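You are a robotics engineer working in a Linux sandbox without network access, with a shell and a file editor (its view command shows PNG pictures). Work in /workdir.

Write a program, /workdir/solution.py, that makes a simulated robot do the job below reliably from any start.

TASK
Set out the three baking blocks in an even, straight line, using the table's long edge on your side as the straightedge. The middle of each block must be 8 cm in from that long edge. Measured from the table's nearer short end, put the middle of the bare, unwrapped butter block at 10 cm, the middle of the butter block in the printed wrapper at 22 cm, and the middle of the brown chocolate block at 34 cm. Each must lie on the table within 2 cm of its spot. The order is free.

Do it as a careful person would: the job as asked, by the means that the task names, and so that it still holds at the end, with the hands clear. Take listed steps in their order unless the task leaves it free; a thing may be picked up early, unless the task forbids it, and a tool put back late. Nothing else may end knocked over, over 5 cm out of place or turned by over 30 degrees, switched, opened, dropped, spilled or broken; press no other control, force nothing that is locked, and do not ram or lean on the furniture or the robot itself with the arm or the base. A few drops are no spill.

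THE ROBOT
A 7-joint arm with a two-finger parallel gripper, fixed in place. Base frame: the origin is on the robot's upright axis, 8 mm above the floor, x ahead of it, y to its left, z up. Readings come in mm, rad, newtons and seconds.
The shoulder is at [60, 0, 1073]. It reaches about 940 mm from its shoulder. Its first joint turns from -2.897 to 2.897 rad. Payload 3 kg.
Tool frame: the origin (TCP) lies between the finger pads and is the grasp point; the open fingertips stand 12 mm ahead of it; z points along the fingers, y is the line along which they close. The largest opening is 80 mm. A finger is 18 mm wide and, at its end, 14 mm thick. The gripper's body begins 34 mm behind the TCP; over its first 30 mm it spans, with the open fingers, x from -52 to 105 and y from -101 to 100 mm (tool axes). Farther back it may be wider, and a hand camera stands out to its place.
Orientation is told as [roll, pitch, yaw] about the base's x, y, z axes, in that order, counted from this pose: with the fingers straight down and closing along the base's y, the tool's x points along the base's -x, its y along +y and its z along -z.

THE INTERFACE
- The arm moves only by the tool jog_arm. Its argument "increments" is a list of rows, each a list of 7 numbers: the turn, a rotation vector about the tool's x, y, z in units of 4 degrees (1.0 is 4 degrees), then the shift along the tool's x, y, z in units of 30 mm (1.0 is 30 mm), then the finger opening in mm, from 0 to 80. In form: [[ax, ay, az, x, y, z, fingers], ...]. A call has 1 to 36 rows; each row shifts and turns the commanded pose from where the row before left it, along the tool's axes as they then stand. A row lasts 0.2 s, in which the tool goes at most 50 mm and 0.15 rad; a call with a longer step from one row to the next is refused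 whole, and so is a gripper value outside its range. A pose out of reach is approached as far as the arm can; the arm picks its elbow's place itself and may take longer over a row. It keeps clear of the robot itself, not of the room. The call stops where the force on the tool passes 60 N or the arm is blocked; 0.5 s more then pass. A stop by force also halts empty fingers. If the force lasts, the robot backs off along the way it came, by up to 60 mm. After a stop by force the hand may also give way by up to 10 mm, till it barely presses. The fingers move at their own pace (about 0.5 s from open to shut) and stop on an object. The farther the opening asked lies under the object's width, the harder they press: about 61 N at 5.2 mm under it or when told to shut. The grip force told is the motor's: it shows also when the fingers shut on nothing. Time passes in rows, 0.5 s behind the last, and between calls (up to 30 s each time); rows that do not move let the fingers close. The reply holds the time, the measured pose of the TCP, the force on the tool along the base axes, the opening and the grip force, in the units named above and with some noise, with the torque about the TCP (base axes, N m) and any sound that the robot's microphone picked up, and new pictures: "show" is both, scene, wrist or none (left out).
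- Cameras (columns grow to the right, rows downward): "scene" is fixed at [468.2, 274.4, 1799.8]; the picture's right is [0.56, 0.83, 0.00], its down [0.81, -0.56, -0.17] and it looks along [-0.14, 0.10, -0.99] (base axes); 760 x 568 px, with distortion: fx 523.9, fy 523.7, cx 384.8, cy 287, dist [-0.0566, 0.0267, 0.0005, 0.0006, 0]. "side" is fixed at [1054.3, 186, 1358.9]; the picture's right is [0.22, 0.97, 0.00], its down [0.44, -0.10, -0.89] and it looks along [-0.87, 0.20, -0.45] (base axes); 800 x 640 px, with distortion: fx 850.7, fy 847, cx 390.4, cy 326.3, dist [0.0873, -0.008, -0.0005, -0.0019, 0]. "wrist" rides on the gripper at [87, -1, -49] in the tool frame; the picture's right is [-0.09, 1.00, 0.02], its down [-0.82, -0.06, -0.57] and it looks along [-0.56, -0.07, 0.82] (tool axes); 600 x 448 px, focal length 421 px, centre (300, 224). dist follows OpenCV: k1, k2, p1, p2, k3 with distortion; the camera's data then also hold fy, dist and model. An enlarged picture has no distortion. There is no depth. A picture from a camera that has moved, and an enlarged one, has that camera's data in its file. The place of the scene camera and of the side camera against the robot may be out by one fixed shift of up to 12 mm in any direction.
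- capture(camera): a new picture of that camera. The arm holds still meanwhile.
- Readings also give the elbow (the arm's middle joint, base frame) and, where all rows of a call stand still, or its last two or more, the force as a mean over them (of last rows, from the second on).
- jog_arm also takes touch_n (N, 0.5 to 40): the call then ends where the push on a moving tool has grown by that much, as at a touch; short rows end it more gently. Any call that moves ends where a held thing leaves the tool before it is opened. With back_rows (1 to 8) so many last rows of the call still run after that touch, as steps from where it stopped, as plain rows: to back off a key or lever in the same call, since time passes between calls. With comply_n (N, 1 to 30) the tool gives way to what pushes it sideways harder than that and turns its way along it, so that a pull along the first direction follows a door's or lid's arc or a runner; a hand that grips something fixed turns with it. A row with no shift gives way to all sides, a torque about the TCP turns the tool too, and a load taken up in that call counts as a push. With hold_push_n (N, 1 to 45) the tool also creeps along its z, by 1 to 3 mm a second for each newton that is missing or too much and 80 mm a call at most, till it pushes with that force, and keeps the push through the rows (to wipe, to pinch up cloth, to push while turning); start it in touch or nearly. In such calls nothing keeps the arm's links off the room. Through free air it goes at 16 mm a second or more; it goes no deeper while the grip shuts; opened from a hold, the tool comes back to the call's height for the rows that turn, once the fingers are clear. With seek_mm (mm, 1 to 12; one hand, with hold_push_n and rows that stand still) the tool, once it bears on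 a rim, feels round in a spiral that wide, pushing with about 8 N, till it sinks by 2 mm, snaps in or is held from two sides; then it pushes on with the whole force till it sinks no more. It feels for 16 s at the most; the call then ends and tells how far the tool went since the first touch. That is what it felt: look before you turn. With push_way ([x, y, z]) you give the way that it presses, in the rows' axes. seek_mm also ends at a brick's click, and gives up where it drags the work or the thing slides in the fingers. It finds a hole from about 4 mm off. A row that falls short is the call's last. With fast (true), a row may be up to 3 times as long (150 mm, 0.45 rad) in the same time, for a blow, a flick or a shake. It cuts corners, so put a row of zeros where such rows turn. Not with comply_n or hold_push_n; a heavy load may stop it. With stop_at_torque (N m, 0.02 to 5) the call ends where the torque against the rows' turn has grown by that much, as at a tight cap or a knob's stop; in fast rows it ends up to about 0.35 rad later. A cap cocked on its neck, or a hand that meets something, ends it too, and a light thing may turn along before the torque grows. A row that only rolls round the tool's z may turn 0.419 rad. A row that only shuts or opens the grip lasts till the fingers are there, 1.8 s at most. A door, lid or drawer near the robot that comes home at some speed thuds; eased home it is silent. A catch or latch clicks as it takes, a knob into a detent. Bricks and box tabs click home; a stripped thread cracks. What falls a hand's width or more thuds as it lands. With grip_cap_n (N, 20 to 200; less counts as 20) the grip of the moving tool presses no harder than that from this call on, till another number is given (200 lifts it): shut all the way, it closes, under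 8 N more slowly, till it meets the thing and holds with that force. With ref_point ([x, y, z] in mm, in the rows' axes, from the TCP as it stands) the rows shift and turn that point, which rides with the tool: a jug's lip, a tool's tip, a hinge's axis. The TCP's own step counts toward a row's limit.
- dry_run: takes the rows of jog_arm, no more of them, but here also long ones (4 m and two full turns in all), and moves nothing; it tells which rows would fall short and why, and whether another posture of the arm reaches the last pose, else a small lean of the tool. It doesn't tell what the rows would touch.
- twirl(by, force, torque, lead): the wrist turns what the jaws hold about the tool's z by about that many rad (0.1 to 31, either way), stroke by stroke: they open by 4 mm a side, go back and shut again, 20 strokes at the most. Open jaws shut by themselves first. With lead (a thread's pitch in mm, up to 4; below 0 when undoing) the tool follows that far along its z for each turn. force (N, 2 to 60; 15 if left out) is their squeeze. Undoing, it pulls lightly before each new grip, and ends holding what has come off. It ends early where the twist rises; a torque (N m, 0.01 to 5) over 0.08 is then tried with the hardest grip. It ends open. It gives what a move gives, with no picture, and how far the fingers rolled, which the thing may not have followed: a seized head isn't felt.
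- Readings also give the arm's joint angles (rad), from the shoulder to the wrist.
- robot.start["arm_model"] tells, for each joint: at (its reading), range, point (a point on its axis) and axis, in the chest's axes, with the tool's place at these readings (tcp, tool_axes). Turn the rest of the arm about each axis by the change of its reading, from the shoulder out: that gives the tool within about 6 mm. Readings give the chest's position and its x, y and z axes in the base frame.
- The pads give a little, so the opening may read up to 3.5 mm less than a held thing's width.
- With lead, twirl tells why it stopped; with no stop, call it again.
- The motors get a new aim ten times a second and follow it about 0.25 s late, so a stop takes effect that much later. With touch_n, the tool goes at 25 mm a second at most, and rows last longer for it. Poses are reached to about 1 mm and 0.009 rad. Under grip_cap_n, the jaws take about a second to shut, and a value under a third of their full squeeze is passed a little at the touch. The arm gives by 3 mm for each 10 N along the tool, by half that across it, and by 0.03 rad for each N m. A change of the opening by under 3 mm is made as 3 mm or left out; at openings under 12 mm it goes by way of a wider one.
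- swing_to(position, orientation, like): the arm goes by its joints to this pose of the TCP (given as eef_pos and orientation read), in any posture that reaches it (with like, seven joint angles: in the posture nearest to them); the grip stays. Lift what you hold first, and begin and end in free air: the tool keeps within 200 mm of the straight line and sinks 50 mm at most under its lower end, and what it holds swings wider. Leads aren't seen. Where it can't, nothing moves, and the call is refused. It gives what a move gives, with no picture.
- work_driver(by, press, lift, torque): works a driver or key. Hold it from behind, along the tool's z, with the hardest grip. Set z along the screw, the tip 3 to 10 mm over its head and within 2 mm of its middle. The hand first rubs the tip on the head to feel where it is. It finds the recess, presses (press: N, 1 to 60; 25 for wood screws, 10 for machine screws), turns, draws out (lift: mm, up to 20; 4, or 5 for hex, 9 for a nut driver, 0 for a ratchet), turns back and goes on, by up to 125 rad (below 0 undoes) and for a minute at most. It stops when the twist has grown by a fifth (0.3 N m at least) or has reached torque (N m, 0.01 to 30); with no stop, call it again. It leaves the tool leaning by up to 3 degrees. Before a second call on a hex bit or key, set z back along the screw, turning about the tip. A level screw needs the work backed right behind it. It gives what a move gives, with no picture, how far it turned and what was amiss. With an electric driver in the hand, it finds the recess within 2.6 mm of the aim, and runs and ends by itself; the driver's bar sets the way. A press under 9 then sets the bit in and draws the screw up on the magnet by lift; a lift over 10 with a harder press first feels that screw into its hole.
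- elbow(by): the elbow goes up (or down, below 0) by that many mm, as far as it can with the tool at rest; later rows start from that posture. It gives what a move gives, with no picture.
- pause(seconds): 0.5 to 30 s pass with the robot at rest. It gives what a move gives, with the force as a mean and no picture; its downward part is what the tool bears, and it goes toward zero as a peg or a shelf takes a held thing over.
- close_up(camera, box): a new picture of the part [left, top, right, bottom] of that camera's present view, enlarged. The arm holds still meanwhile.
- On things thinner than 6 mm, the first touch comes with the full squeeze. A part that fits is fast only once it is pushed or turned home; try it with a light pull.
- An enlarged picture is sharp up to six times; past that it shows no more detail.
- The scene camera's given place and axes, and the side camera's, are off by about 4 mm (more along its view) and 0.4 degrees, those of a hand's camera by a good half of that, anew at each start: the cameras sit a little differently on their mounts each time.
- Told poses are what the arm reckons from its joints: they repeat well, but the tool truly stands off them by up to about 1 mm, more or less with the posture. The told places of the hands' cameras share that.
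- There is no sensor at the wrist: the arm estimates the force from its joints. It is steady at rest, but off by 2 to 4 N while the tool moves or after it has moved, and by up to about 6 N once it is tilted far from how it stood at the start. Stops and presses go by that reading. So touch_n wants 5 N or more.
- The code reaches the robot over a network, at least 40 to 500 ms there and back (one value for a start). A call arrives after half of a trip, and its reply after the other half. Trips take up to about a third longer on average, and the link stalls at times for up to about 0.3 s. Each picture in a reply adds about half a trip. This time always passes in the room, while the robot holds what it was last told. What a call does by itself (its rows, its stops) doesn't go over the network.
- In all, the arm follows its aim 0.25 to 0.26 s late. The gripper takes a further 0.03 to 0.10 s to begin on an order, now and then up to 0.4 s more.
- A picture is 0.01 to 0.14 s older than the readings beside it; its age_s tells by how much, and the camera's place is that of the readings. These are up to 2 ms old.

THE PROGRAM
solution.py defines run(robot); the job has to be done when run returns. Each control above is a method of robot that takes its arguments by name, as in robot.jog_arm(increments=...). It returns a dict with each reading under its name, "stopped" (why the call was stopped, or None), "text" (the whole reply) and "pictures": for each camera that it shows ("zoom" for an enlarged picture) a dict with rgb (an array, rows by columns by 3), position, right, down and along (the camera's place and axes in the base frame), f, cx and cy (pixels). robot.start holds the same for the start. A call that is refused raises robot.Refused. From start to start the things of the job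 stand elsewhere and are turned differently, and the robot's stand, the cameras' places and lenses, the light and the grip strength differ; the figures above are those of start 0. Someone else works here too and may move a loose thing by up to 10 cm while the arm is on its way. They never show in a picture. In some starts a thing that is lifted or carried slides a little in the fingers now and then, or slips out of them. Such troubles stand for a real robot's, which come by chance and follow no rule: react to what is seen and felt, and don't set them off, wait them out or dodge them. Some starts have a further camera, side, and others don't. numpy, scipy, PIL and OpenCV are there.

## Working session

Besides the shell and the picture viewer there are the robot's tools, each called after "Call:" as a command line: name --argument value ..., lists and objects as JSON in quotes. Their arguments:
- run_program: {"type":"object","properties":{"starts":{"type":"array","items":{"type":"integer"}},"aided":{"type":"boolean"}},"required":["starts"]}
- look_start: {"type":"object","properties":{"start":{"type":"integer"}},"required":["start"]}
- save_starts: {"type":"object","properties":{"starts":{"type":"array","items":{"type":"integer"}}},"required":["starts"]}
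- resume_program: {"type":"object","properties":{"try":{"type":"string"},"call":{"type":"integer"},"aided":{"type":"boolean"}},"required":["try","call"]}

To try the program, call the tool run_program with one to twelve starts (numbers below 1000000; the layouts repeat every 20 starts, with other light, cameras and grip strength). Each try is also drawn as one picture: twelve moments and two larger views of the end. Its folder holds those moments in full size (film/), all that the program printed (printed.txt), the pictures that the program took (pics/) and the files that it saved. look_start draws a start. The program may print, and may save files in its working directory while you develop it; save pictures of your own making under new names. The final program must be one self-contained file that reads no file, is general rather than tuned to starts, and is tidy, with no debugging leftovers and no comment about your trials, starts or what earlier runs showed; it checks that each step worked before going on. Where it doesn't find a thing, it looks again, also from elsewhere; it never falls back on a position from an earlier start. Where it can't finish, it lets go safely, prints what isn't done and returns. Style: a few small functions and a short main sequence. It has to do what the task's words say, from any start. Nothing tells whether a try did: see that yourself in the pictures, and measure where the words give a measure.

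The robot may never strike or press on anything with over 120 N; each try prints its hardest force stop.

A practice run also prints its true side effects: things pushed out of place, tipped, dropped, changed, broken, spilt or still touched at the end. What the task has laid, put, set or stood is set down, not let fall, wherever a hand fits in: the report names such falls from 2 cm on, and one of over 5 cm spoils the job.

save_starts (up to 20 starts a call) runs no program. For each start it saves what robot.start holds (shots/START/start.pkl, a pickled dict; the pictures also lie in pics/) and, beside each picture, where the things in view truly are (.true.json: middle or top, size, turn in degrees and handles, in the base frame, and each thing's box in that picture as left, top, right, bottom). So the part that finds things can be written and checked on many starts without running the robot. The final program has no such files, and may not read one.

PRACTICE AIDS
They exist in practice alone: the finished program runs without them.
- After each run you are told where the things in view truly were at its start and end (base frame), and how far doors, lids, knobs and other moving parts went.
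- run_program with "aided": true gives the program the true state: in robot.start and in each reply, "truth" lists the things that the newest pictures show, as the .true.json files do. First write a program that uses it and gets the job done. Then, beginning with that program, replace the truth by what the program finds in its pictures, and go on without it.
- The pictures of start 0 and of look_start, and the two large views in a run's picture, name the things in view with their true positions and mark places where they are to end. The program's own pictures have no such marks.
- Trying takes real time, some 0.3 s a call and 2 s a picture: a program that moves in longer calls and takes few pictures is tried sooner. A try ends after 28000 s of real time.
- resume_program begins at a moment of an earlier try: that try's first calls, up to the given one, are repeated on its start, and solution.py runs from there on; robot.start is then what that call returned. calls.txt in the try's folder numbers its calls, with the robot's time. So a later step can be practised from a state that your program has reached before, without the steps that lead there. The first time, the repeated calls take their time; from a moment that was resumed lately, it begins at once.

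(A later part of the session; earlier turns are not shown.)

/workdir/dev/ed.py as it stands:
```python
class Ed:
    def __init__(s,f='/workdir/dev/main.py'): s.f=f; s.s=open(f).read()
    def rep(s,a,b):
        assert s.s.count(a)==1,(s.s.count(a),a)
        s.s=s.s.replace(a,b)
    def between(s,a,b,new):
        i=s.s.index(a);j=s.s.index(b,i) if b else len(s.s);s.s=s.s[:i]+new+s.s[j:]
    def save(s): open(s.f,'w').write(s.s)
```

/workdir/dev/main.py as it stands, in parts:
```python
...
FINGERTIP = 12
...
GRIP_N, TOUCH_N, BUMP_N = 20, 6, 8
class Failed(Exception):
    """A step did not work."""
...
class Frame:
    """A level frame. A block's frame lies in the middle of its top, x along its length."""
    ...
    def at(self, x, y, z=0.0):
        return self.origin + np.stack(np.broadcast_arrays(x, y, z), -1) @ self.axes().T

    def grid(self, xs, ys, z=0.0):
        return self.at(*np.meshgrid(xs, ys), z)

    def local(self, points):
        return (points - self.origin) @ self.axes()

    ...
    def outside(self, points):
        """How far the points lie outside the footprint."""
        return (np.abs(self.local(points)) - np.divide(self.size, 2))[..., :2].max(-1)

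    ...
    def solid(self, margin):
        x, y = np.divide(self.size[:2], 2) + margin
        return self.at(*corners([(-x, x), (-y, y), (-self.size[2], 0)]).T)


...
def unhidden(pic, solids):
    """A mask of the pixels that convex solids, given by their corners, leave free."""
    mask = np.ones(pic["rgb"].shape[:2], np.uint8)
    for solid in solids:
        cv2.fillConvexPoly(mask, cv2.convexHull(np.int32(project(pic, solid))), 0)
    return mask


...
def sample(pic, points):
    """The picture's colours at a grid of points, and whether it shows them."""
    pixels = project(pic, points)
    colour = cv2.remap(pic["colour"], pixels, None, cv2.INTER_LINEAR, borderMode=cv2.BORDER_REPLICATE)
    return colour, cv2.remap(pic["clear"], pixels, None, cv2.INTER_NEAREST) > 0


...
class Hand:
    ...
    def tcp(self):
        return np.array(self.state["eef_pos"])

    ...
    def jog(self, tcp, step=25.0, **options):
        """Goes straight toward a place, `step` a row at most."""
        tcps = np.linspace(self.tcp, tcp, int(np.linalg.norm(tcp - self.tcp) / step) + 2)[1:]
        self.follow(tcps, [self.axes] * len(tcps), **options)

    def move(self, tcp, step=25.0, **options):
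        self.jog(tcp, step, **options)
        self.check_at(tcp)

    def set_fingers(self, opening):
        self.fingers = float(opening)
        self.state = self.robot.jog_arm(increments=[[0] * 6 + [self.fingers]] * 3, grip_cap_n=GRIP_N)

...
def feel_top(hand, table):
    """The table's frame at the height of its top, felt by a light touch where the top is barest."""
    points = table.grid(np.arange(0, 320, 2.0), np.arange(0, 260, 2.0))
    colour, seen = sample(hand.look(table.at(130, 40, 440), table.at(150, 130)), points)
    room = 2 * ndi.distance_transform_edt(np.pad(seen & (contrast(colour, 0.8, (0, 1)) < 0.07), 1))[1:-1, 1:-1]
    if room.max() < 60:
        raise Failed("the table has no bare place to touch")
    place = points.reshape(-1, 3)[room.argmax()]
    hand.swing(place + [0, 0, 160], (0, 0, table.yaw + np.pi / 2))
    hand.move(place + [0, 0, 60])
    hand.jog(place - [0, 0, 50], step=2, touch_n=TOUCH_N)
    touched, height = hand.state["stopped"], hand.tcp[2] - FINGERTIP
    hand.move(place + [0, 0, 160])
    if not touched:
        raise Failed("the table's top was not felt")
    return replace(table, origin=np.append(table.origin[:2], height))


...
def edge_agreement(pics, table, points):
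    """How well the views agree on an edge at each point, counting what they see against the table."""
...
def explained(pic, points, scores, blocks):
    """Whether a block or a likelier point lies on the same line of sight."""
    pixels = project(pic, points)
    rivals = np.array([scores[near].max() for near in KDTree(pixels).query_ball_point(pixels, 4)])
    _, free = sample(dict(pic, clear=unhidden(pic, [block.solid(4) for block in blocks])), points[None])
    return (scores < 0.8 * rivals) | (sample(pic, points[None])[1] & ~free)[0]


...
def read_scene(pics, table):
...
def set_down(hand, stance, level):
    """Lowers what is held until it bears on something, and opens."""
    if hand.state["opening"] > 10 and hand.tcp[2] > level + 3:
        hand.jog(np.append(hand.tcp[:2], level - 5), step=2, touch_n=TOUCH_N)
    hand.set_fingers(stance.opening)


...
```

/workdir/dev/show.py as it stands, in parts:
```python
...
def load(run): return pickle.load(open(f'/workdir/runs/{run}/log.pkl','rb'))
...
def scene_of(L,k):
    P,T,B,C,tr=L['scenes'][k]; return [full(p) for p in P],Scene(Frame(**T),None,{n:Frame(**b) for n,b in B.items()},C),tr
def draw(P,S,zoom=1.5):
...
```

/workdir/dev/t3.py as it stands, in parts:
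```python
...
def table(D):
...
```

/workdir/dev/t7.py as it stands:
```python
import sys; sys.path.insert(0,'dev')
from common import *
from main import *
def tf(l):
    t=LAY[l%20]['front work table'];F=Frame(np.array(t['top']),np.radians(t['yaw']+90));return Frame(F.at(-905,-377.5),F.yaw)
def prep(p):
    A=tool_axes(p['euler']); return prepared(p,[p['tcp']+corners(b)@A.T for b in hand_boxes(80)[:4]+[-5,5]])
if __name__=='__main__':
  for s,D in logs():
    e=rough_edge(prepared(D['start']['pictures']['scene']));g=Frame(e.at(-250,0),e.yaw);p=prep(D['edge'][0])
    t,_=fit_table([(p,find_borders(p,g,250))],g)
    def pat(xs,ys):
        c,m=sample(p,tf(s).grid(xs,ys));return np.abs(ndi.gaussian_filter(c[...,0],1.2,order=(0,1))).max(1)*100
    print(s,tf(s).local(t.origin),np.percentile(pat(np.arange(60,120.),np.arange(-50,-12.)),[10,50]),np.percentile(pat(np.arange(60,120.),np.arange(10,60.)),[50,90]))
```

View /workdir/dev/a.png

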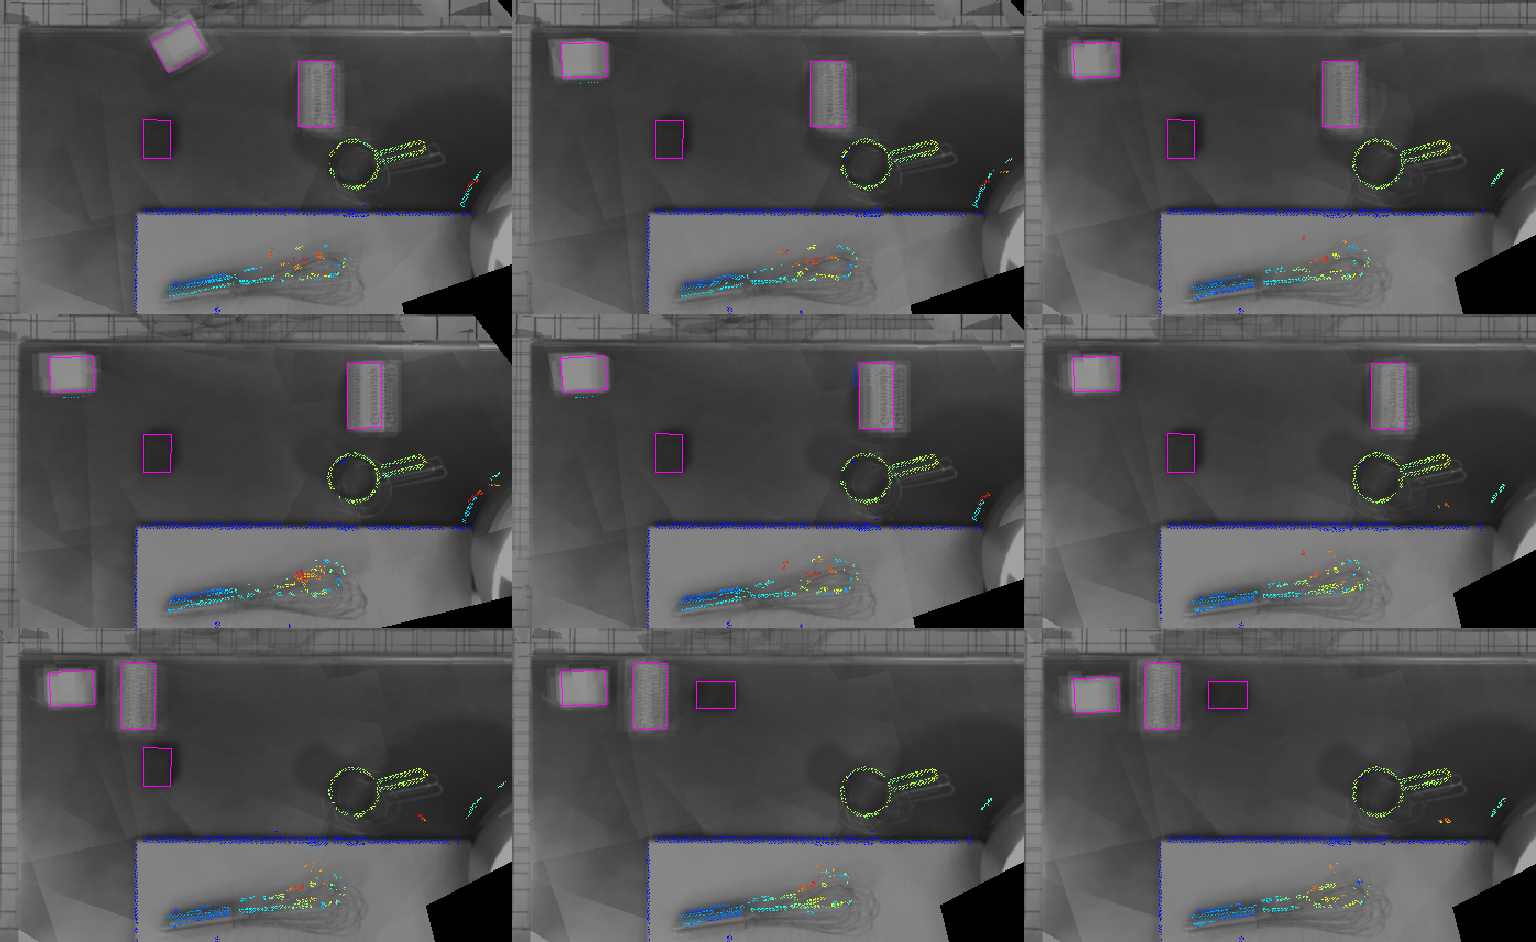

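View /workdir/runs/023_start2/film.png

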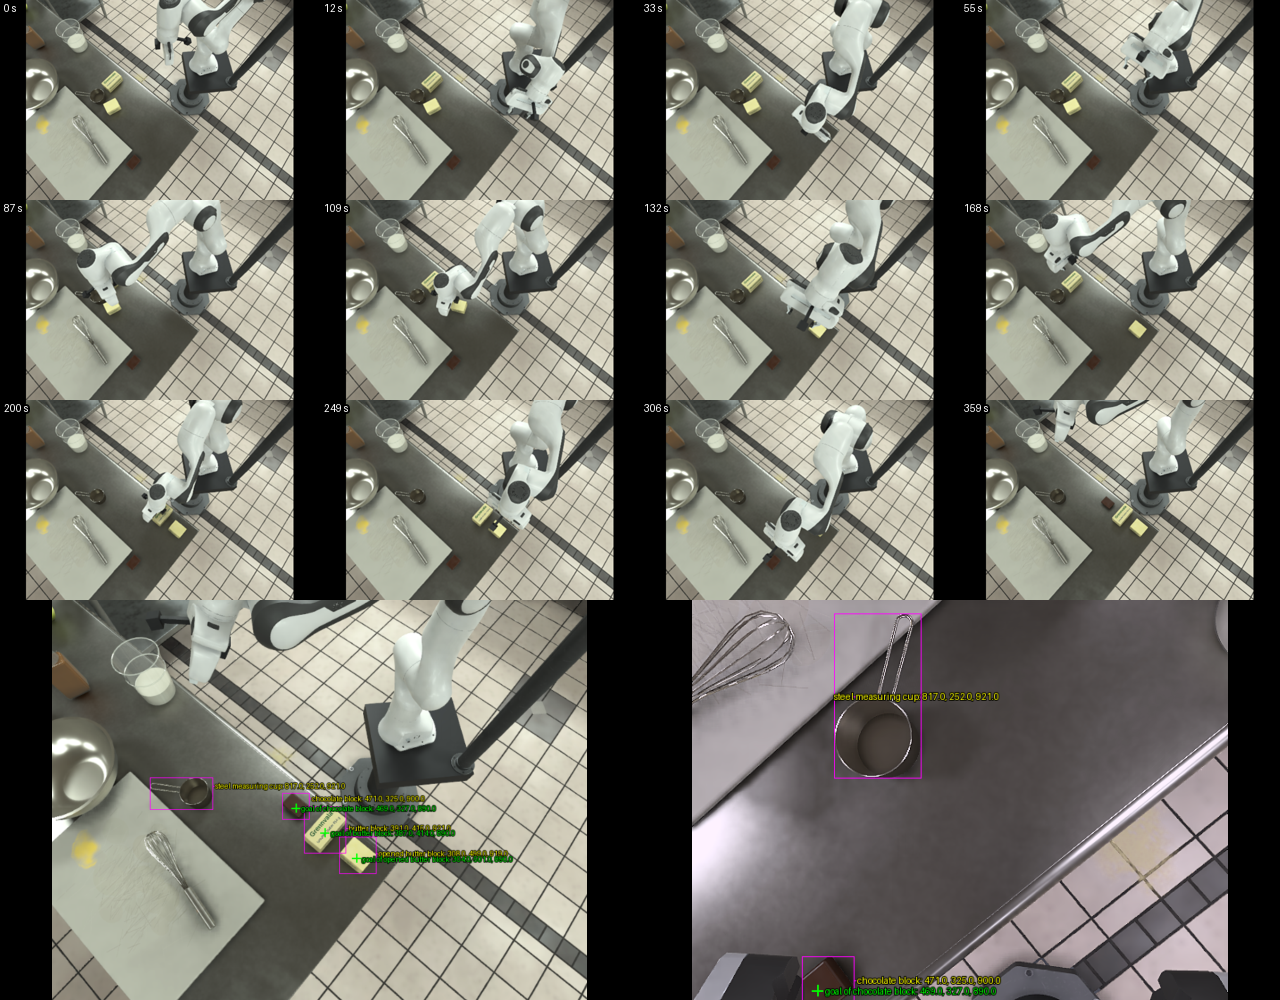

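```bash
cd /workdir && cat > dev/t17.py <<'E'
import sys; sys.path.insert(0,'dev')
from show import *
np.set_printoptions(precision=2)
L=load('023_start0')
for k in (1,4):
    P,S,tr=scene_of(L,k); T=S.table
    xs, ys = np.arange(-40, 900, 2.0), np.arange(-60, 330, 2.0); heights = np.arange(-12, 94, 3.0)
    sweep = ndi.uniform_filter([edge_agreement(P, T, T.grid(xs, ys, z)) for z in heights], (1, 5, 5))
    score, height = sweep.max(0), heights[sweep.argmax(0)]
    sharp = (score > 0.2) & (score > 0.8 * ndi.maximum_filter(score, 7)) & (height > -8)
    pts=T.grid(xs,ys,height)
    for n,b in [*S.blocks.items(),('cup',Frame(T.at(610,250),0,(0,0,0)))]:
        d=b.outside(pts); m=sharp&(d>9)&(d<(20 if n!='cup' else 50))
        if m.any():
            print(k,n,m.sum(),np.percentile(score[m],[10,50,100]),np.percentile(height[m],[0,50,100]),np.percentile(d[m],[0,50,100]))
            for mg in (4,6,8,10): print('   ',mg,np.bincount(sum(sample(p,pts[m][None])[1]&~sample(dict(p,clear=unhidden(p,[x.solid(mg) for x in S.blocks.values()])),pts[m][None])[1] for p in P)[0]),np.bincount(sum(sample(p,pts[m][None])[1] for p in P)[0]))
np.set_printoptions(precision=0)
A={}
for l in range(20):
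    if 'front work table' not in LAY[l]: continue
    for n,t in LAY[l].items():
        if 'centre' in t: A.setdefault(n,[]).append([*tf(l).local(np.array(t['centre'])),*t['size']])
for n,a in A.items(): print(n,len(a),np.min(a,0),np.max(a,0))
E
python3 dev/t17.py
```

```text
1 bare butter 18 [0.26 0.34 0.36] [33. 33. 33.] [ 9.    9.6  10.58]
    4 [ 0 18] [ 0  0  0  0  0 18]
    6 [ 0  0  4 14] [ 0  0  0  0  0 18]
    8 [0 0 0 2 8 8] [ 0  0  0  0  0 18]
    10 [ 0  0  0  0  0 18] [ 0  0  0  0  0 18]
1 cup 383 [0.58 0.76 1.06] [ 0. 54. 93.] [23.11 38.7  49.98]
    4 [383] [  0   0   0 126  60  72 116   9]
    6 [383] [  0   0   0 126  60  72 116   9]
    8 [382   1] [  0   0   0 126  60  72 116   9]
    10 [378   5] [  0   0   0 126  60  72 116   9]
4 wrapped butter 16 [0.34 0.38 0.43] [18. 18. 18.] [10.75 10.75 10.75]
    4 [ 0  6 10] [ 0  0  0  0 16]
    6 [ 0  0  0 16] [ 0  0  0  0 16]
    8 [ 0  0  0  0 16] [ 0  0  0  0 16]
    10 [ 0  0  0  0 16] [ 0  0  0  0 16]
4 bare butter 17 [0.24 0.28 0.33] [33. 33. 33.] [ 9.12  9.9  10.68]
    4 [ 2 15] [ 0  0  0  0  0 17]
    6 [0 5 2 5 3 2] [ 0  0  0  0  0 17]
    8 [ 0  0  0  1  0 16] [ 0  0  0  0  0 17]
    10 [ 0  0  0  0  0 17] [ 0  0  0  0  0 17]
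4 cup 388 [0.58 0.76 1.05] [ 0. 54. 93.] [22.61 38.76 50.  ]
    4 [388] [  0   0   0 130  50  78 122   8]
    6 [388] [  0   0   0 130  50  78 122   8]
    8 [388] [  0   0   0 130  50  78 122   8]
    10 [388] [  0   0   0 130  50  78 122   8]
opened butter block 20 [295.  35.  28.  80.  62.  58.] [537. 265.  29.  80.  62.  58.]
butter block 20 [447.  48.  30. 118.  62.  62.] [690. 189.  31. 118.  62.  62.]
chocolate block 20 [ 59. 207.   9.  70.  50.  20.] [366. 384.  10.  70.  50.  20.]
steel measuring cup 9 [591. 246.  30. 182.  88.  61.] [705. 305.  31. 182.  88.  61.]
```

```bash
cd /workdir && python3 - <<'E'
import sys; sys.path.insert(0,'dev')
from ed import Ed
e=Ed()
e.rep('''    _, free = sample(dict(pic, clear=unhidden(pic, [block.solid(4) for block in blocks])), points[None])
    return (scores < 0.8 * rivals) | (sample(pic, points[None])[1] & ~free)[0]''','''    on_blocks = pic["clear"] & ~unhidden(pic, [block.solid(margin=block.size[2] / 7) for block in blocks])
    _, (covered,) = sample(dict(pic, clear=on_blocks), points[None])
    return (scores < 0.8 * rivals) | (covered & (scores < 0.7))''')
e.rep('''    def set_fingers(self''','''    def touch_down(self, lowest):
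        """Sinks until two touches in a row come at one height, or to `lowest`. Tells whether it touched."""
        before = np.inf
        for _ in range(6):
            self.jog(np.append(self.tcp[:2], lowest), step=2, touch_n=TOUCH_N)
            if not self.state["stopped"] or abs(before - self.tcp[2]) < 1:
                return bool(self.state["stopped"])
            before = self.tcp[2]
            self.jog(self.tcp + [0, 0, 6])
        return False

    def set_fingers(self''')
e.rep('''    hand.jog(place - [0, 0, 50], step=2, touch_n=TOUCH_N)
    touched, height = hand.state["stopped"], hand.tcp[2] - FINGERTIP''','''    touched = hand.touch_down(place[2] - 50)
    height = hand.tcp[2] - FINGERTIP''')
e.rep('''        hand.jog(np.append(hand.tcp[:2], level - 5), step=2, touch_n=TOUCH_N)
''','''        hand.touch_down(level - 4)
''')
e.save()
from show import *
L=load('023_start0'); ims=[]
for r,k in [('023_start0',1),('023_start0',3),('023_start0',4),('023_start2',0),('023_start3',0),('015_start13',0)]:
    P,S,_=scene_of(load(r),k); ims.append(draw(P,read_scene(P,S.table),1.1))
cv2.imwrite('dev/a.png',np.vstack([np.hstack(ims[i:i+3]) for i in range(0,6,3)]))
E
cat dev/main.py dev/debug_tail.py > solution.py; grep -n -B8 -A4 '259.2' runs/023_start1/debug.txt | cut -c1-200
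```

```text
78-    jog_arm 3 8 238.6 [338.9, 694.7, 956.8] [0.6, 0.8, 0.1] 80.1 0.2 None  [ 1.2  0.8  0.   1.2 -0.   1.1 -2.8]
79-LOOK 0.64 0.96 [-0.4 -0.4]
80-    jog_arm 3  241.0 [338.8, 694.7, 956.9] [0.6, 0.7, -0.1] 72.9 0.1 None  [ 1.2  0.8  0.   1.2 -0.   1.1 -2.8]
81-    jog_arm 1 8 242.3 [338.9, 694.7, 942.9] [0.0, 0.6, -0.3] 72.9 0.1 None  [ 1.2  0.8  0.   1.2 -0.   1.1 -2.8]
82-    jog_arm 11 6 245.3 [338.5, 694.8, 910.9] [-0.5, 0.0, -0.1] 72.9 0.0 None  [ 1.2  0.8  0.1  1.3 -0.   1.1 -2.8]
83-    jog_arm 3  247.8 [338.5, 694.8, 911.1] [-0.4, 0.0, -0.4] 49.5 17.1 None  [ 1.2  0.8  0.1  1.3 -0.   1.1 -2.8]
84-    jog_arm 36  256.2 [413.8, 442.4, 927.6] [0.5, -0.2, -0.3] 49.2 17.6 None  [ 1.1  0.3 -0.2  2.1  0.1  0.7 -1.7]
85-    jog_arm 4  257.9 [395.3, 421.7, 922.4] [-0.4, -0.2, 4.8] 49.2 17.1 None  [ 1.2  0.2 -0.3  2.3  0.1  0.7 -1.5]
86:STOP jog_arm 8 6 259.2 [395.4, 421.5, 922.4] [-0.3, 0.4, -0.8] 49.2 16.9 stopped in row 3: the force on the tool changed by as much as was asked; the commanded pose now lies on the row's line, as f
87-    jog_arm 3  260.8 [395.5, 421.5, 922.3] [-0.2, 0.4, -1.2] 74.1 0.0 None  [ 1.2  0.2 -0.3  2.3  0.1  0.7 -1.5]
88-    jog_arm 5  262.8 [395.1, 420.9, 982.5] [-0.4, 0.1, -1.0] 74.1 0.1 None  [ 1.2  0.1 -0.3  2.2  0.   0.8 -1.5]
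89-    jog_arm 4  264.3 [370.1, 389.0, 1071.9] [0.8, 0.9, -1.1] 80.1 0.0 None  [ 1.1 -0.2 -0.2  2.2 -0.   1.1 -1.5]
90-    swing_to 0  267.4 [203.0, 544.1, 1292.1] [-2.2, -0.4, -1.2] 80.1 0.1 None  [ 1.5 -0.3 -0.1  2.1 -0.3  0.8 -3. ]
```

View /workdir/dev/a.png

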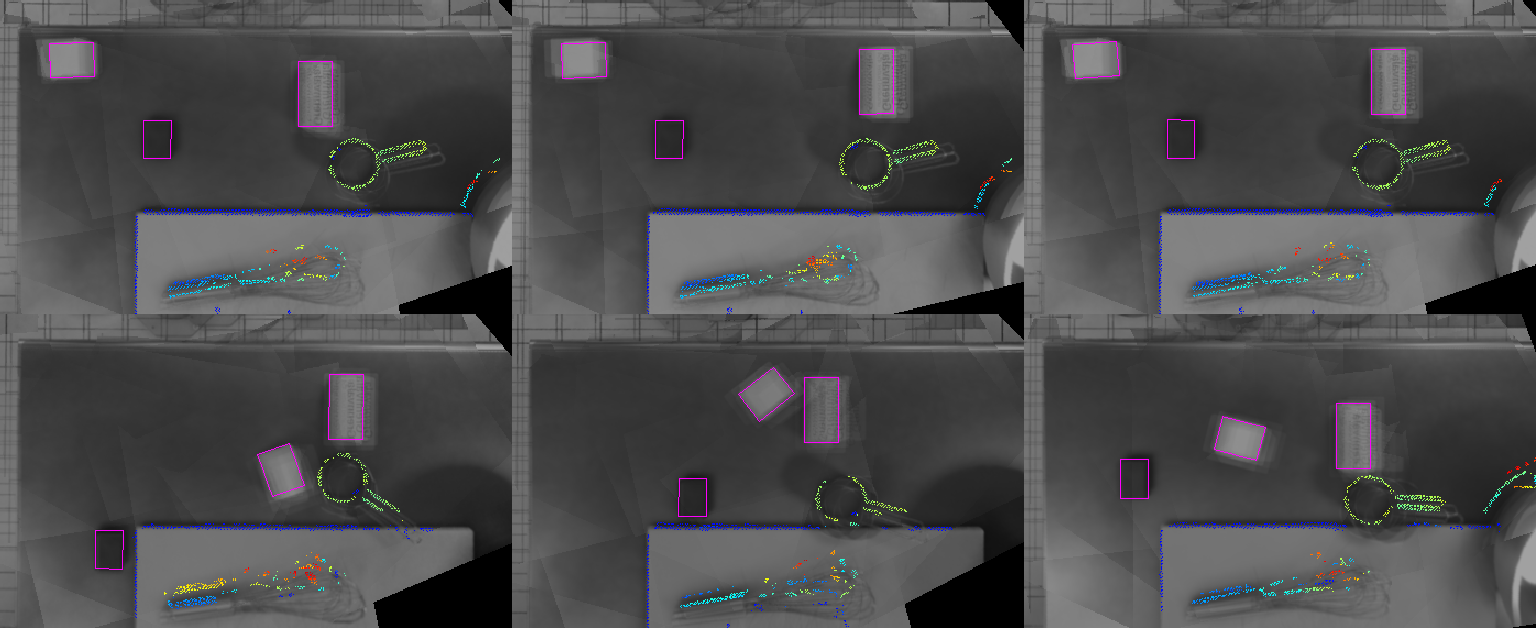

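```bash
cd /workdir && python3 - <<'E'
import sys; sys.path.insert(0,'dev')
from ed import Ed
e=Ed()
e.between('    def touch_down','    def set_fingers','''    def touch_down(self, lowest):
        """Sinks until a second touch confirms a first, as the force is noisy: its height, or None at `lowest`."""
        height = np.inf
        while True:
            self.jog(np.append(self.tcp[:2], lowest), step=2, touch_n=TOUCH_N)
            if not self.state["stopped"]:
                return None
            if self.tcp[2] > height - 2:
                return height
            height = self.tcp[2]

''')
e.between('    touched = hand.touch_down','# ---------------------------------------------------------------- things','''    height = hand.touch_down(place[2] - 50)
    hand.move(place + [0, 0, 160])
    if height is None:
        raise Failed("the table's top was not felt")
    return replace(table, origin=np.append(table.origin[:2], height - FINGERTIP))


''')
e.save()
E
cat dev/main.py dev/debug_tail.py > solution.py; python3 -c "import solution"
```

```text
(no output)
```

Call:
run_program --starts '[4,5,6,7,8,9,10,11]' --aided true

```text
start 4: the program ran to its end; ended at 1170 s after 633 calls; force stops 0; side effects: chocolate1 broken; picture: runs/024_start4/film.png
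truly, at the start (base frame, mm): opened butter block middle [489.0, 368.0, 915.0], turned 109.0 degrees; butter block middle [623.0, 285.0, 917.0], turned -128.0 degrees; chocolate block middle [415.0, 680.0, 896.0], turned -128.0 degrees
truly, at the end (base frame, mm): opened butter block middle [193.0, 610.0, 915.0], turned 141.0 degrees; butter block middle [294.0, 547.0, 917.0], turned -128.0 degrees; chocolate block middle [496.0, 627.0, 896.0], turned -122.0 degrees; steel measuring cup middle [701.0, 471.0, 916.0], turned 1.0 degrees
Looking again: the block is not in the fingers.
Looking again: the block is not in the fingers.
Looking again: the block is not in the fingers.
Looking again: the block is not in the fingers.
Looking again: the block is not in the fingers.
Looking again: the block is not in the fingers.
Looking again: the block is not in the fingers.
Looking again: the block is not in the fingers.
Looking again: the block is not in the fingers.
Looking again: the block is not in the fingers.
Looking again: the block is not in the fingers.
Looking again: the block is not in the fingers.
Looking again: the block is not in the fingers.
Looking again: the block is not in the fingers.
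Looking again: the block is not in the fingers.
Looking again: the block is not in the fingers.
Looking again: the block is not in the fingers.
Not seen square on its spot: chocolate.

start 5: the program ran to its end; ended at 408 s after 171 calls; force stops 0; side effects: none; picture: runs/024_start5/film.png
truly, at the start (base frame, mm): opened butter block middle [562.0, 416.0, 914.0], turned -113.0 degrees; butter block middle [522.0, 246.0, 916.0], turned -132.0 degrees; chocolate block middle [320.0, 724.0, 895.0], turned -132.0 degrees
truly, at the end (base frame, mm): opened butter block middle [206.0, 554.0, 914.0], turned -131.0 degrees; butter block middle [296.0, 477.0, 916.0], turned -132.0 degrees; chocolate block middle [384.0, 395.0, 895.0], turned 138.0 degrees; steel measuring cup middle [720.0, 379.0, 916.0], turned -12.0 degrees
All three blocks lie on their spots.

start 6: the program ran to its end; ended at 313 s after 170 calls; force stops 0; side effects: chocolate1 broken; picture: runs/024_start6/film.png
truly, at the start (base frame, mm): opened butter block middle [538.0, 443.0, 912.0], turned -24.0 degrees; front work table top [1050.0, 228.0, 883.0], turned -131.0 degrees; butter block middle [627.0, 346.0, 914.0], turned -131.0 degrees; chocolate block middle [418.0, 714.0, 893.0], turned -131.0 degrees
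truly, at the end (base frame, mm): opened butter block middle [250.0, 528.0, 912.0], turned -40.0 degrees; front work table top [1050.0, 228.0, 883.0], turned -131.0 degrees; butter block middle [341.0, 451.0, 914.0], turned -119.0 degrees; chocolate block middle [432.0, 370.0, 893.0], turned -130.0 degrees; steel measuring cup middle [817.0, 318.0, 914.0], turned -28.0 degrees
Looking again: the hand fell short of its aim (None).
Looking again: the block is not in the fingers.
All three blocks lie on their spots.

start 7: the program ran to its end; ended at 377 s after 195 calls; force stops 0; side effects: none; picture: runs/024_start7/film.png
truly, at the start (base frame, mm): opened butter block middle [493.0, 272.0, 916.0], turned 179.0 degrees; front work table top [1063.0, 85.0, 887.0], turned -141.0 degrees; butter block middle [682.0, 249.0, 918.0], turned -141.0 degrees; chocolate block middle [594.0, 420.0, 897.0], turned -141.0 degrees
truly, at the end (base frame, mm): opened butter block middle [327.0, 523.0, 916.0], turned -142.0 degrees; front work table top [1063.0, 85.0, 887.0], turned -141.0 degrees; butter block middle [407.0, 434.0, 918.0], turned -142.0 degrees; chocolate block middle [483.0, 340.0, 897.0], turned 129.0 degrees; steel measuring cup middle [846.0, 198.0, 918.0], turned -40.0 degrees
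Looking again: the bare butter is not where it was.
All three blocks lie on their spots.

start 8: the program ran to its end; ended at 390 s after 197 calls; force stops 0; side effects: none; picture: runs/024_start8/film.png
truly, at the start (base frame, mm): opened butter block middle [571.0, 315.0, 909.0], turned 14.0 degrees; front work table top [1049.0, 329.0, 881.0], turned -128.0 degrees; butter block middle [722.0, 259.0, 911.0], turned -128.0 degrees; chocolate block middle [353.0, 657.0, 890.0], turned -128.0 degrees
truly, at the end (base frame, mm): opened butter block middle [236.0, 590.0, 909.0], turned 50.0 degrees; front work table top [1049.0, 329.0, 881.0], turned -128.0 degrees; butter block middle [333.0, 520.0, 911.0], turned -128.0 degrees; chocolate block middle [425.0, 443.0, 890.0], turned 142.0 degrees
Looking again: the bare butter is not where it was.
All three blocks lie on their spots.

start 9: the program ran to its end; ended at 387 s after 201 calls; force stops 0; side effects: none; picture: runs/024_start9/film.png
truly, at the start (base frame, mm): opened butter block middle [607.0, 492.0, 919.0], turned -83.0 degrees; butter block middle [505.0, 293.0, 921.0], turned -134.0 degrees; chocolate block middle [451.0, 783.0, 900.0], turned -134.0 degrees
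truly, at the end (base frame, mm): opened butter block middle [282.0, 560.0, 919.0], turned -132.0 degrees; butter block middle [367.0, 480.0, 921.0], turned -134.0 degrees; chocolate block middle [453.0, 393.0, 900.0], turned 136.0 degrees; steel measuring cup middle [797.0, 335.0, 921.0], turned -12.0 degrees
Looking again: the hand fell short of its aim (None).
All three blocks lie on their spots.

start 10: the program ran to its end; ended at 369 s after 171 calls; force stops 0; side effects: none; picture: runs/024_start10/film.png
truly, at the start (base frame, mm): opened butter block middle [567.0, -268.0, 912.0], turned 127.0 degrees; butter block middle [592.0, -405.0, 914.0], turned -180.0 degrees; chocolate block middle [763.0, 53.0, 893.0], turned -180.0 degrees; steel measuring cup middle [781.0, -365.0, 914.0], turned -71.0 degrees
truly, at the end (base frame, mm): opened butter block middle [597.0, 155.0, 912.0], turned 179.0 degrees; butter block middle [595.0, 36.0, 914.0], turned -180.0 degrees; chocolate block middle [597.0, -85.0, 893.0], turned 90.0 degrees; steel measuring cup middle [781.0, -365.0, 914.0], turned -71.0 degrees
All three blocks lie on their spots.

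start 11: the program ran to its end; ended at 315 s after 171 calls; force stops 0; side effects: none; picture: runs/024_start11/film.png
truly, at the start (base frame, mm): opened butter block middle [570.0, 275.0, 914.0], turned 123.0 degrees; butter block middle [681.0, 342.0, 916.0], turned -130.0 degrees; chocolate block middle [591.0, 591.0, 895.0], turned -130.0 degrees
truly, at the end (base frame, mm): opened butter block middle [271.0, 588.0, 914.0], turned 138.0 degrees; butter block middle [365.0, 513.0, 916.0], turned -130.0 degrees; chocolate block middle [454.0, 431.0, 895.0], turned 140.0 degrees; steel measuring cup middle [838.0, 387.0, 916.0], turned -34.0 degrees
All three blocks lie on their spots.
```

```bash
cd /workdir; for s in 4 6; do echo == $s; grep -A13 -m2 'MOVE.*choc' runs/024_start$s/debug.txt | cut -c1-150; done; echo; grep -A11 'MOVE.*wrap' runs/024_start6/debug.txt | cut -c1-170; for s in 6 9; do echo == $s; grep -v '^    ' runs/024_start$s/debug.txt | cut -c1-170; done
```

```text
== 4
MOVE 0.2 chocolate [ 0.  0.  0.  4. 74.  0. 50.] [340.  80.  20.] turn -89 lift 15
    swing_to 0  240.8 [398.9, 645.1, 1077.0] [1.2, -2.5, -0.3] 79.7 0.0 None  [ 1.   0.6  0.1  1.2 -0.   1.4 -2.9]
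    jog_arm 4  243.1 [414.0, 682.7, 995.2] [0.7, -1.5, -0.2] 79.7 0.0 None  [ 1.   0.8  0.1  1.  -0.1  1.3 -2.9]
    jog_arm 2 8 245.8 [415.8, 680.5, 946.7] [-0.3, -0.8, 0.0] 79.7 0.1 None  [ 1.   0.9  0.1  1.1 -0.1  1.2 -2.9]
LOOK 0.57 1.0 [0.7 1.4]
    jog_arm 3  247.6 [415.8, 680.7, 946.9] [-0.3, -0.8, -0.2] 75.7 0.1 None  [ 1.   0.9  0.1  1.1 -0.1  1.2 -2.9]
    jog_arm 1 8 248.8 [415.5, 681.7, 932.5] [0.7, -1.8, 0.5] 75.7 0.2 None  [ 1.   0.9  0.1  1.1 -0.1  1.2 -2.9]
    jog_arm 11 6 251.7 [416.3, 681.6, 902.2] [0.1, -0.5, 0.1] 75.7 0.0 None  [ 1.   0.9  0.1  1.1 -0.1  1.1 -2.9]
    jog_arm 3  254.4 [416.4, 681.6, 902.7] [0.3, -0.4, 0.0] 43.0 14.8 None  [ 1.   0.9  0.1  1.1 -0.1  1.1 -2.9]
    jog_arm 3  255.9 [415.7, 682.4, 902.5] [0.4, -0.8, -0.4] 73.7 0.0 None  [ 1.   0.9  0.1  1.1 -0.1  1.1 -2.9]
    jog_arm 4  257.4 [416.1, 681.6, 962.3] [0.8, -1.2, 1.1] 73.7 0.1 None  [ 1.   0.9  0.1  1.1 -0.1  1.2 -2.9]
    jog_arm 4  259.0 [397.1, 646.0, 1052.5] [-0.7, -0.2, 0.0] 79.7 0.1 None  [ 1.   0.6  0.1  1.2 -0.1  1.3 -2.9]
    swing_to 0  261.5 [177.8, 522.1, 1295.2] [-2.9, -1.7, 0.8] 79.7 0.1 None  [ 1.4 -0.3 -0.   2.  -0.3  1.  -3. ]
    swing_to 0  263.2 [207.1, 646.1, 1288.9] [-1.4, -2.9, -0.4] 79.7 0.0 None  [ 1.4 -0.   0.   1.8 -0.4  0.7 -3. ]
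--
MOVE 0.4 chocolate [ 0.  0. 14.  4. 74.  7. 50.] [340.  80.  20.] turn -89 lift 15
    swing_to 0  296.5 [399.5, 643.6, 1075.8] [0.3, -1.6, 0.1] 79.7 0.1 None  [ 1.   0.6  0.1  1.2 -0.   1.3 -2.9]
    jog_arm 4  298.7 [420.5, 675.2, 996.9] [0.4, -0.9, -2.4] 79.7 0.2 None  [ 1.   0.8  0.1  1.1 -0.1  1.3 -2.9]
    jog_arm 3 8 301.5 [419.2, 676.3, 946.6] [0.0, 0.0, -0.2] 79.7 0.1 None  [ 1.   0.8  0.1  1.1 -0.1  1.2 -2.9]
LOOK 0.47 0.89 [ 5.5 -3.1]
    jog_arm 3  303.1 [419.2, 676.2, 945.6] [-0.1, 0.2, -1.0] 75.7 0.2 None  [ 1.   0.8  0.1  1.1 -0.1  1.2 -2.9]
    jog_arm 1 8 304.5 [411.0, 666.3, 933.3] [-0.6, -1.3, -0.1] 75.7 0.0 None  [ 1.   0.8  0.1  1.2 -0.1  1.1 -2.9]
    jog_arm 11 6 307.4 [410.7, 666.2, 902.0] [0.7, -1.1, -0.7] 75.7 0.1 None  [ 1.   0.8  0.1  1.2 -0.1  1.1 -2.9]
    jog_arm 3  310.5 [410.6, 666.3, 902.3] [0.5, -1.2, -0.7] 39.8 21.5 None  [ 1.   0.8  0.1  1.2 -0.1  1.1 -2.9]
    jog_arm 3  312.0 [410.6, 666.3, 902.3] [0.7, -1.1, -0.8] 73.8 0.1 None  [ 1.   0.8  0.1  1.2 -0.1  1.1 -2.9]
    jog_arm 4  313.5 [410.8, 666.1, 961.5] [-0.8, -0.8, -1.2] 73.8 0.1 None  [ 1.   0.8  0.1  1.2 -0.1  1.2 -2.9]
    jog_arm 4  315.1 [392.1, 630.9, 1051.4] [-0.8, -1.3, -2.0] 80.0 0.0 None  [ 1.   0.5  0.1  1.3 -0.   1.2 -2.9]
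    swing_to 0  317.2 [148.7, 602.9, 1296.7] [-1.1, -2.9, 0.3] 80.0 0.0 None  [ 1.4 -0.1  0.1  1.8 -0.3  1.  -3. ]
    swing_to 0  318.9 [178.2, 726.6, 1289.2] [-0.8, -1.5, 0.8] 80.0 0.1 None  [ 1.5  0.2 -0.   1.5 -0.3  0.8 -3. ]
== 6
MOVE 0.3 chocolate [  4.7   0.  -14.    4.   80.   21.   70. ] [340.  80.  20.] turn 0 lift 32
    swing_to 0  264.2 [399.8, 676.8, 1074.2] [0.1, -2.0, -1.3] 80.0 0.0 None  [ 1.1  0.8  0.1  0.9 -0.   1.5 -1.3]
    jog_arm 4  265.8 [417.1, 711.6, 994.0] [-1.1, -1.8, -0.7] 80.0 0.1 None  [ 1.1  1.1  0.   0.5 -0.   1.5 -1.3]
    jog_arm 2 8 268.4 [417.4, 713.8, 944.9] [-0.7, -0.9, -0.1] 80.0 0.1 None  [ 1.1  1.1  0.   0.7 -0.   1.4 -1.3]
LOOK 0.72 1.0 [-0.8 -1.1]
    jog_arm 3  269.8 [417.4, 713.8, 944.6] [-0.6, -0.7, 0.1] 80.0 0.0 None  [ 1.1  1.1  0.   0.7 -0.   1.4 -1.3]
    jog_arm 1 8 272.0 [427.8, 704.2, 930.7] [-2.0, -0.9, -1.5] 80.0 0.1 None  [ 1.1  1.   0.   0.8 -0.   1.3 -1.3]
    jog_arm 11 6 274.8 [427.6, 704.9, 900.1] [0.0, -1.5, -0.9] 80.0 0.1 None  [ 1.1  1.1  0.   0.8 -0.   1.2 -1.3]
    jog_arm 3  276.4 [427.5, 704.9, 900.0] [0.6, -2.0, -0.8] 63.1 13.8 None  [ 1.1  1.1  0.   0.8 -0.   1.2 -1.3]
    jog_arm 36  284.2 [471.1, 397.3, 932.6] [-0.9, -0.5, -1.7] 53.0 16.8 None  [ 0.8  0.2 -0.   2.1  0.   0.8 -1.7]
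    jog_arm 8  286.4 [443.1, 362.2, 907.0] [0.8, -0.4, -2.7] 53.0 16.9 None  [ 0.8  0.2 -0.   2.3 -0.   0.7 -1.7]
STOP jog_arm 6 6 287.7 [443.5, 362.4, 906.2] [-0.8, -1.1, -1.9] 53.0 16.6 stopped in row 3: the force on the tool changed by as much as was asked; the
STOP jog_arm 5 6 289.0 [443.2, 361.7, 905.6] [-1.3, -1.9, -1.3] 53.0 16.8 stopped in row 4: the force on the tool changed by as much as was asked; the
    jog_arm 3  290.4 [443.3, 361.8, 905.4] [-1.4, -1.8, -0.8] 80.0 0.0 None  [ 0.8  0.2 -0.   2.3  0.   0.7 -1.7]

MOVE 0.2 wrapped butter [  0.    0.  -41.3  23.   60.    0.    0. ] [220.  80.  62.] turn 0 lift 0
    swing_to 0  144.9 [593.2, 326.8, 1116.9] [-1.1, -0.7, -0.7] 80.0 0.1 None  [ 0.5  0.2  0.   1.7 -0.   1.3 -1.9]
    jog_arm 4  146.3 [627.8, 346.8, 1036.0] [0.4, -1.4, -0.1] 80.0 0.1 None  [ 0.5  0.4  0.   1.6 -0.   1.1 -1.9]
    jog_arm 2 8 148.9 [627.3, 346.2, 986.1] [-0.9, -0.4, -0.4] 80.0 0.1 None  [ 0.5  0.4  0.   1.7 -0.   1.  -1.9]
LOOK 0.43 1.0 [0.4 0.8]
    jog_arm 3  151.2 [627.3, 346.2, 986.3] [-0.9, -0.5, -0.5] 58.9 0.0 None  [ 0.5  0.4  0.   1.7 -0.   1.  -1.9]
    jog_arm 3 8 153.9 [665.2, 314.2, 972.6] [-0.1, -1.7, -0.2] 58.9 0.0 None  [ 0.5  0.5  0.   1.6 -0.   1.  -1.9]
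    jog_arm 17 6 157.9 [664.5, 315.4, 923.2] [0.2, -1.2, -0.9] 58.9 0.0 None  [ 0.5  0.6  0.   1.7 -0.   0.9 -1.9]
STOP jog_arm 36 8 160.3 [642.3, 339.9, 923.5] [0.2, -1.3, -1.1] 58.9 0.0 stopped in row 8: the force on the tool changed by as much as was asked; the commanded pose now l
    jog_arm 1  161.1 [646.2, 337.3, 923.7] [0.7, -1.5, -1.1] 58.9 0.0 None  [ 0.5  0.5  0.1  1.7 -0.   0.9 -2.1]
    jog_arm 4  162.5 [646.5, 337.7, 983.4] [-0.7, -1.3, -0.6] 58.9 0.1 None  [ 0.4  0.5  0.1  1.6 -0.   1.  -2.1]
    jog_arm 4  163.9 [611.1, 317.8, 1073.9] [-0.1, -0.9, -1.1] 80.0 0.0 None  [ 0.4  0.3  0.1  1.7 -0.   1.2 -2.1]
--
MOVE 0.2 wrapped butter [  0.    0.  -41.3  23.   60.    0.    0. ] [220.  80.  62.] turn 0 lift 0
    swing_to 0  197.6 [570.1, 343.5, 1116.5] [-0.8, -1.3, -0.1] 80.0 0.0 None  [ 0.6  0.2  0.   1.7 -0.   1.2 -2. ]
    jog_arm 4  199.0 [602.9, 364.9, 1036.3] [-0.5, -1.0, -0.5] 80.0 0.1 None  [ 0.5  0.3  0.1  1.7 -0.   1.1 -2. ]
    jog_arm 2 8 201.6 [602.9, 365.1, 986.5] [-0.7, -0.6, 0.1] 80.0 0.0 None  [ 0.5  0.4  0.1  1.7 -0.   1.  -2. ]
LOOK 0.45 0.96 [0.2 1.1]
    jog_arm 3  203.9 [602.8, 365.2, 986.8] [-0.8, -0.6, 0.0] 58.9 0.1 None  [ 0.5  0.4  0.1  1.7 -0.   1.  -2. ]
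    jog_arm 3 8 206.6 [646.7, 340.3, 971.5] [-0.8, -1.3, -0.2] 58.9 0.0 None  [ 0.5  0.5  0.   1.6 -0.   1.  -2.1]
    jog_arm 17 6 210.6 [645.1, 341.7, 924.7] [0.2, -1.4, -0.3] 58.9 0.0 None  [ 0.5  0.5  0.   1.7 -0.   0.9 -2.1]
    jog_arm 36 8 218.5 [483.7, 403.7, 923.4] [1.3, -0.7, -0.1] 58.9 0.0 None  [ 0.6  0.3  0.2  2.1 -0.1  0.8 -2.1]
    jog_arm 23 8 223.7 [375.7, 427.5, 923.4] [0.1, -0.6, -0.8] 58.8 0.0 None  [ 0.7  0.2  0.2  2.3 -0.1  0.7 -1.7]
    jog_arm 1  224.5 [380.7, 425.5, 923.1] [-1.9, -1.8, -1.3] 58.9 0.1 None  [ 0.7  0.2  0.2  2.3 -0.1  0.7 -1.7]
    jog_arm 4  225.9 [380.7, 425.4, 983.6] [-0.9, -1.4, -0.9] 58.9 0.0 None  [ 0.7  0.1  0.2  2.2 -0.   0.8 -1.7]
== 6
TABLE 1 [122.1 530.7 900. ] 320.22 [-0.  0.  0.]
TABLE 5 [120.4 529.  900. ] 319.83 [0.7 0.6 0.8]
STOP jog_arm 36 6 38.2 [306.3, 550.1, 896.4] [-0.3, -1.5, -0.5] 80.0 0.2 stopped in row 34: the force on the tool changed by as much as was asked; the commanded pose now 
STOP jog_arm 24 6 39.5 [306.3, 550.2, 896.4] [-0.4, -1.4, 0.4] 80.0 0.0 stopped in row 3: the force on the tool changed by as much as was asked; the commanded pose now li
TOP [120.4 529.  884.4] [883.0, 883.0, 883.0]
SCENE 10 [0.72, 0.73, 0.42] b [373.9 204.5] 16 [-0.   1.1] c [108.2 332. ] 0 [-0.8 -1.1] w [504.5 187.7] -1 [-0.   1.1]
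MOVE 0.5 bare butter [  0.    0.  -50.3  23.   26.    0.    0. ] [100.  80.  58.] turn -16 lift 0
LOOK 0.71 1.0 [-0.   1.1]
SCENE 10 [0.74, 0.82, 0.41] b [99.8 83.5] 1 [0.5 0.5] c [108.  332.2] 0 [-0.8 -0.7] w [505.  187.7] -1 [0.4 0.8]
MOVE 0.2 wrapped butter [  0.    0.  -41.3  23.   60.    0.    0. ] [220.  80.  62.] turn 0 lift 0
LOOK 0.43 1.0 [0.4 0.8]
STOP jog_arm 36 8 160.3 [642.3, 339.9, 923.5] [0.2, -1.3, -1.1] 58.9 0.0 stopped in row 8: the force on the tool changed by as much as was asked; the commanded pose now l
SCENE 10 [0.7, 0.83, 0.41] b [99.8 83.2] 2 [0.3 0.3] c [108. 332.] 0 [-1.  -0.9] w [474.7 186.1] 11 [0.2 1.1]
MOVE 0.2 wrapped butter [  0.    0.  -41.3  23.   60.    0.    0. ] [220.  80.  62.] turn 0 lift 0
LOOK 0.45 0.96 [0.2 1.1]
SCENE 10 [0.72, 0.87, 0.41] b [99.8 83.5] 1 [0.5 0.5] c [108.2 332. ] 0 [-0.8 -1.1] w [218.9  84.3] 11 [1.  1.2]
MOVE 0.3 chocolate [  4.7   0.  -14.    4.   80.   21.   70. ] [340.  80.  20.] turn 0 lift 32
LOOK 0.72 1.0 [-0.8 -1.1]
STOP jog_arm 6 6 287.7 [443.5, 362.4, 906.2] [-0.8, -1.1, -1.9] 53.0 16.6 stopped in row 3: the force on the tool changed by as much as was asked; the commanded pose now 
STOP jog_arm 5 6 289.0 [443.2, 361.7, 905.6] [-1.3, -1.9, -1.3] 53.0 16.8 stopped in row 4: the force on the tool changed by as much as was asked; the commanded pose now 
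SCENE 10 [0.68, 0.8, 0.38] b [99.8 83.7] 1 [0.6 0.7] c [341.   81.8] 1 [1.7 1.6] w [220.6  84.6] 11 [2.6 0.4]
== 9
TABLE 1 [153.5 578.4 900. ] 315.91 [ 0. -0.  0.]
TABLE 5 [152.8 573.6 900. ] 315.77 [ 1.3  5.5 -2.6]
STOP jog_arm 36 6 39.4 [337.8, 583.7, 902.2] [-0.7, -0.3, 3.7] 79.9 0.0 stopped in row 31: the force on the tool changed by as much as was asked; the commanded pose now l
STOP jog_arm 27 6 40.7 [337.8, 583.9, 902.2] [-1.3, -0.5, 3.4] 79.9 0.0 stopped in row 3: the force on the tool changed by as much as was asked; the commanded pose now li
TOP [152.8 573.6 890.2] [890.0, 890.0, 890.0]
SCENE 10 [0.71, 0.69, 0.31] b [381.8 257.8] -38 [-0.7  0. ] c [ 67. 358.] 0 [-0.4  0.4] w [447.5  45.8] -0 [0.4 1.3]
MOVE 0.8 bare butter [  0.    0.  -41.3  23.   44.    0.    0. ] [100.  80.  58.] turn -52 lift 0
LOOK 0.68 1.0 [-0.7  0. ]
SCENE 10 [0.71, 0.78, 0.32] b [99.7 92.5] 2 [-0.2  1.3] c [ 66.7 358. ] 0 [-0.6  0.6] w [447.5  45.5] -0 [0.3 1.1]
MOVE 0.7 wrapped butter [  0.    0.  -41.3  23.   60.    0.    0. ] [220.  80.  62.] turn 0 lift 0
LOOK 0.38 1.0 [0.3 1.1]
STOP jog_arm 36 8 170.6 [515.5, 280.0, 929.8] [-0.7, -0.4, -0.4] 61.0 0.1 stopped in row 8: the force on the tool changed by as much as was asked; the commanded pose now 
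SCENE 10 [0.65, 0.77, 0.22] b [99.7 93. ] 2 [0.2 1.7] c [ 66.7 358. ] 0 [-0.6  0.6] w [418.3  48.2] -6 [1.2 1.4]
MOVE 1.7 wrapped butter [  0.    0.  -41.3  23.   60.    0.    0. ] [220.  80.  62.] turn 6 lift 0
LOOK 0.43 0.93 [1.2 1.4]
SCENE 10 [0.71, 0.81, 0.23] b [100.   92.7] 2 [0.2 1.3] c [ 66.5 358. ] 0 [-0.8  0.7] w [218.2  82.8] 0 [-0.   0.7]
MOVE 0.2 chocolate [ 0.   0.5  0.   1.8 74.  10.8 50. ] [340.  80.  20.] turn -90 lift 15
LOOK 0.67 1.0 [-0.8  0.7]
STOP jog_arm 6 6 304.3 [452.4, 393.2, 908.4] [-0.9, -0.1, 2.7] 49.3 16.4 stopped in row 6: the force on the tool changed by as much as was asked; the commanded pose now l
STOP jog_arm 2 6 305.5 [452.4, 393.2, 908.4] [-0.9, 0.1, 2.6] 49.3 16.4 stopped in row 2: the force on the tool changed by as much as was asked; the commanded pose now li
SCENE 10 [0.71, 0.81, 0.55] b [100.  93.] 2 [0.3 1.5] c [339.8  81. ] 0 [-0.2  1.7] w [217.5  83. ] 0 [-0.4  1.4]
MOVE 0.0 bare butter [  0.    0.  -50.3  23.   26.    0.    0. ] [100.4  80.   58. ] turn 0 lift 0
LOOK 0.71 1.0 [0.3 1.5]
SCENE 10 [0.73, 0.8, 0.55] b [101.3  81.5] 2 [0.2 1.3] c [339.8  82. ] 0 [0.5 2.4] w [218.5  82.8] 0 [0.1 0.5]
```

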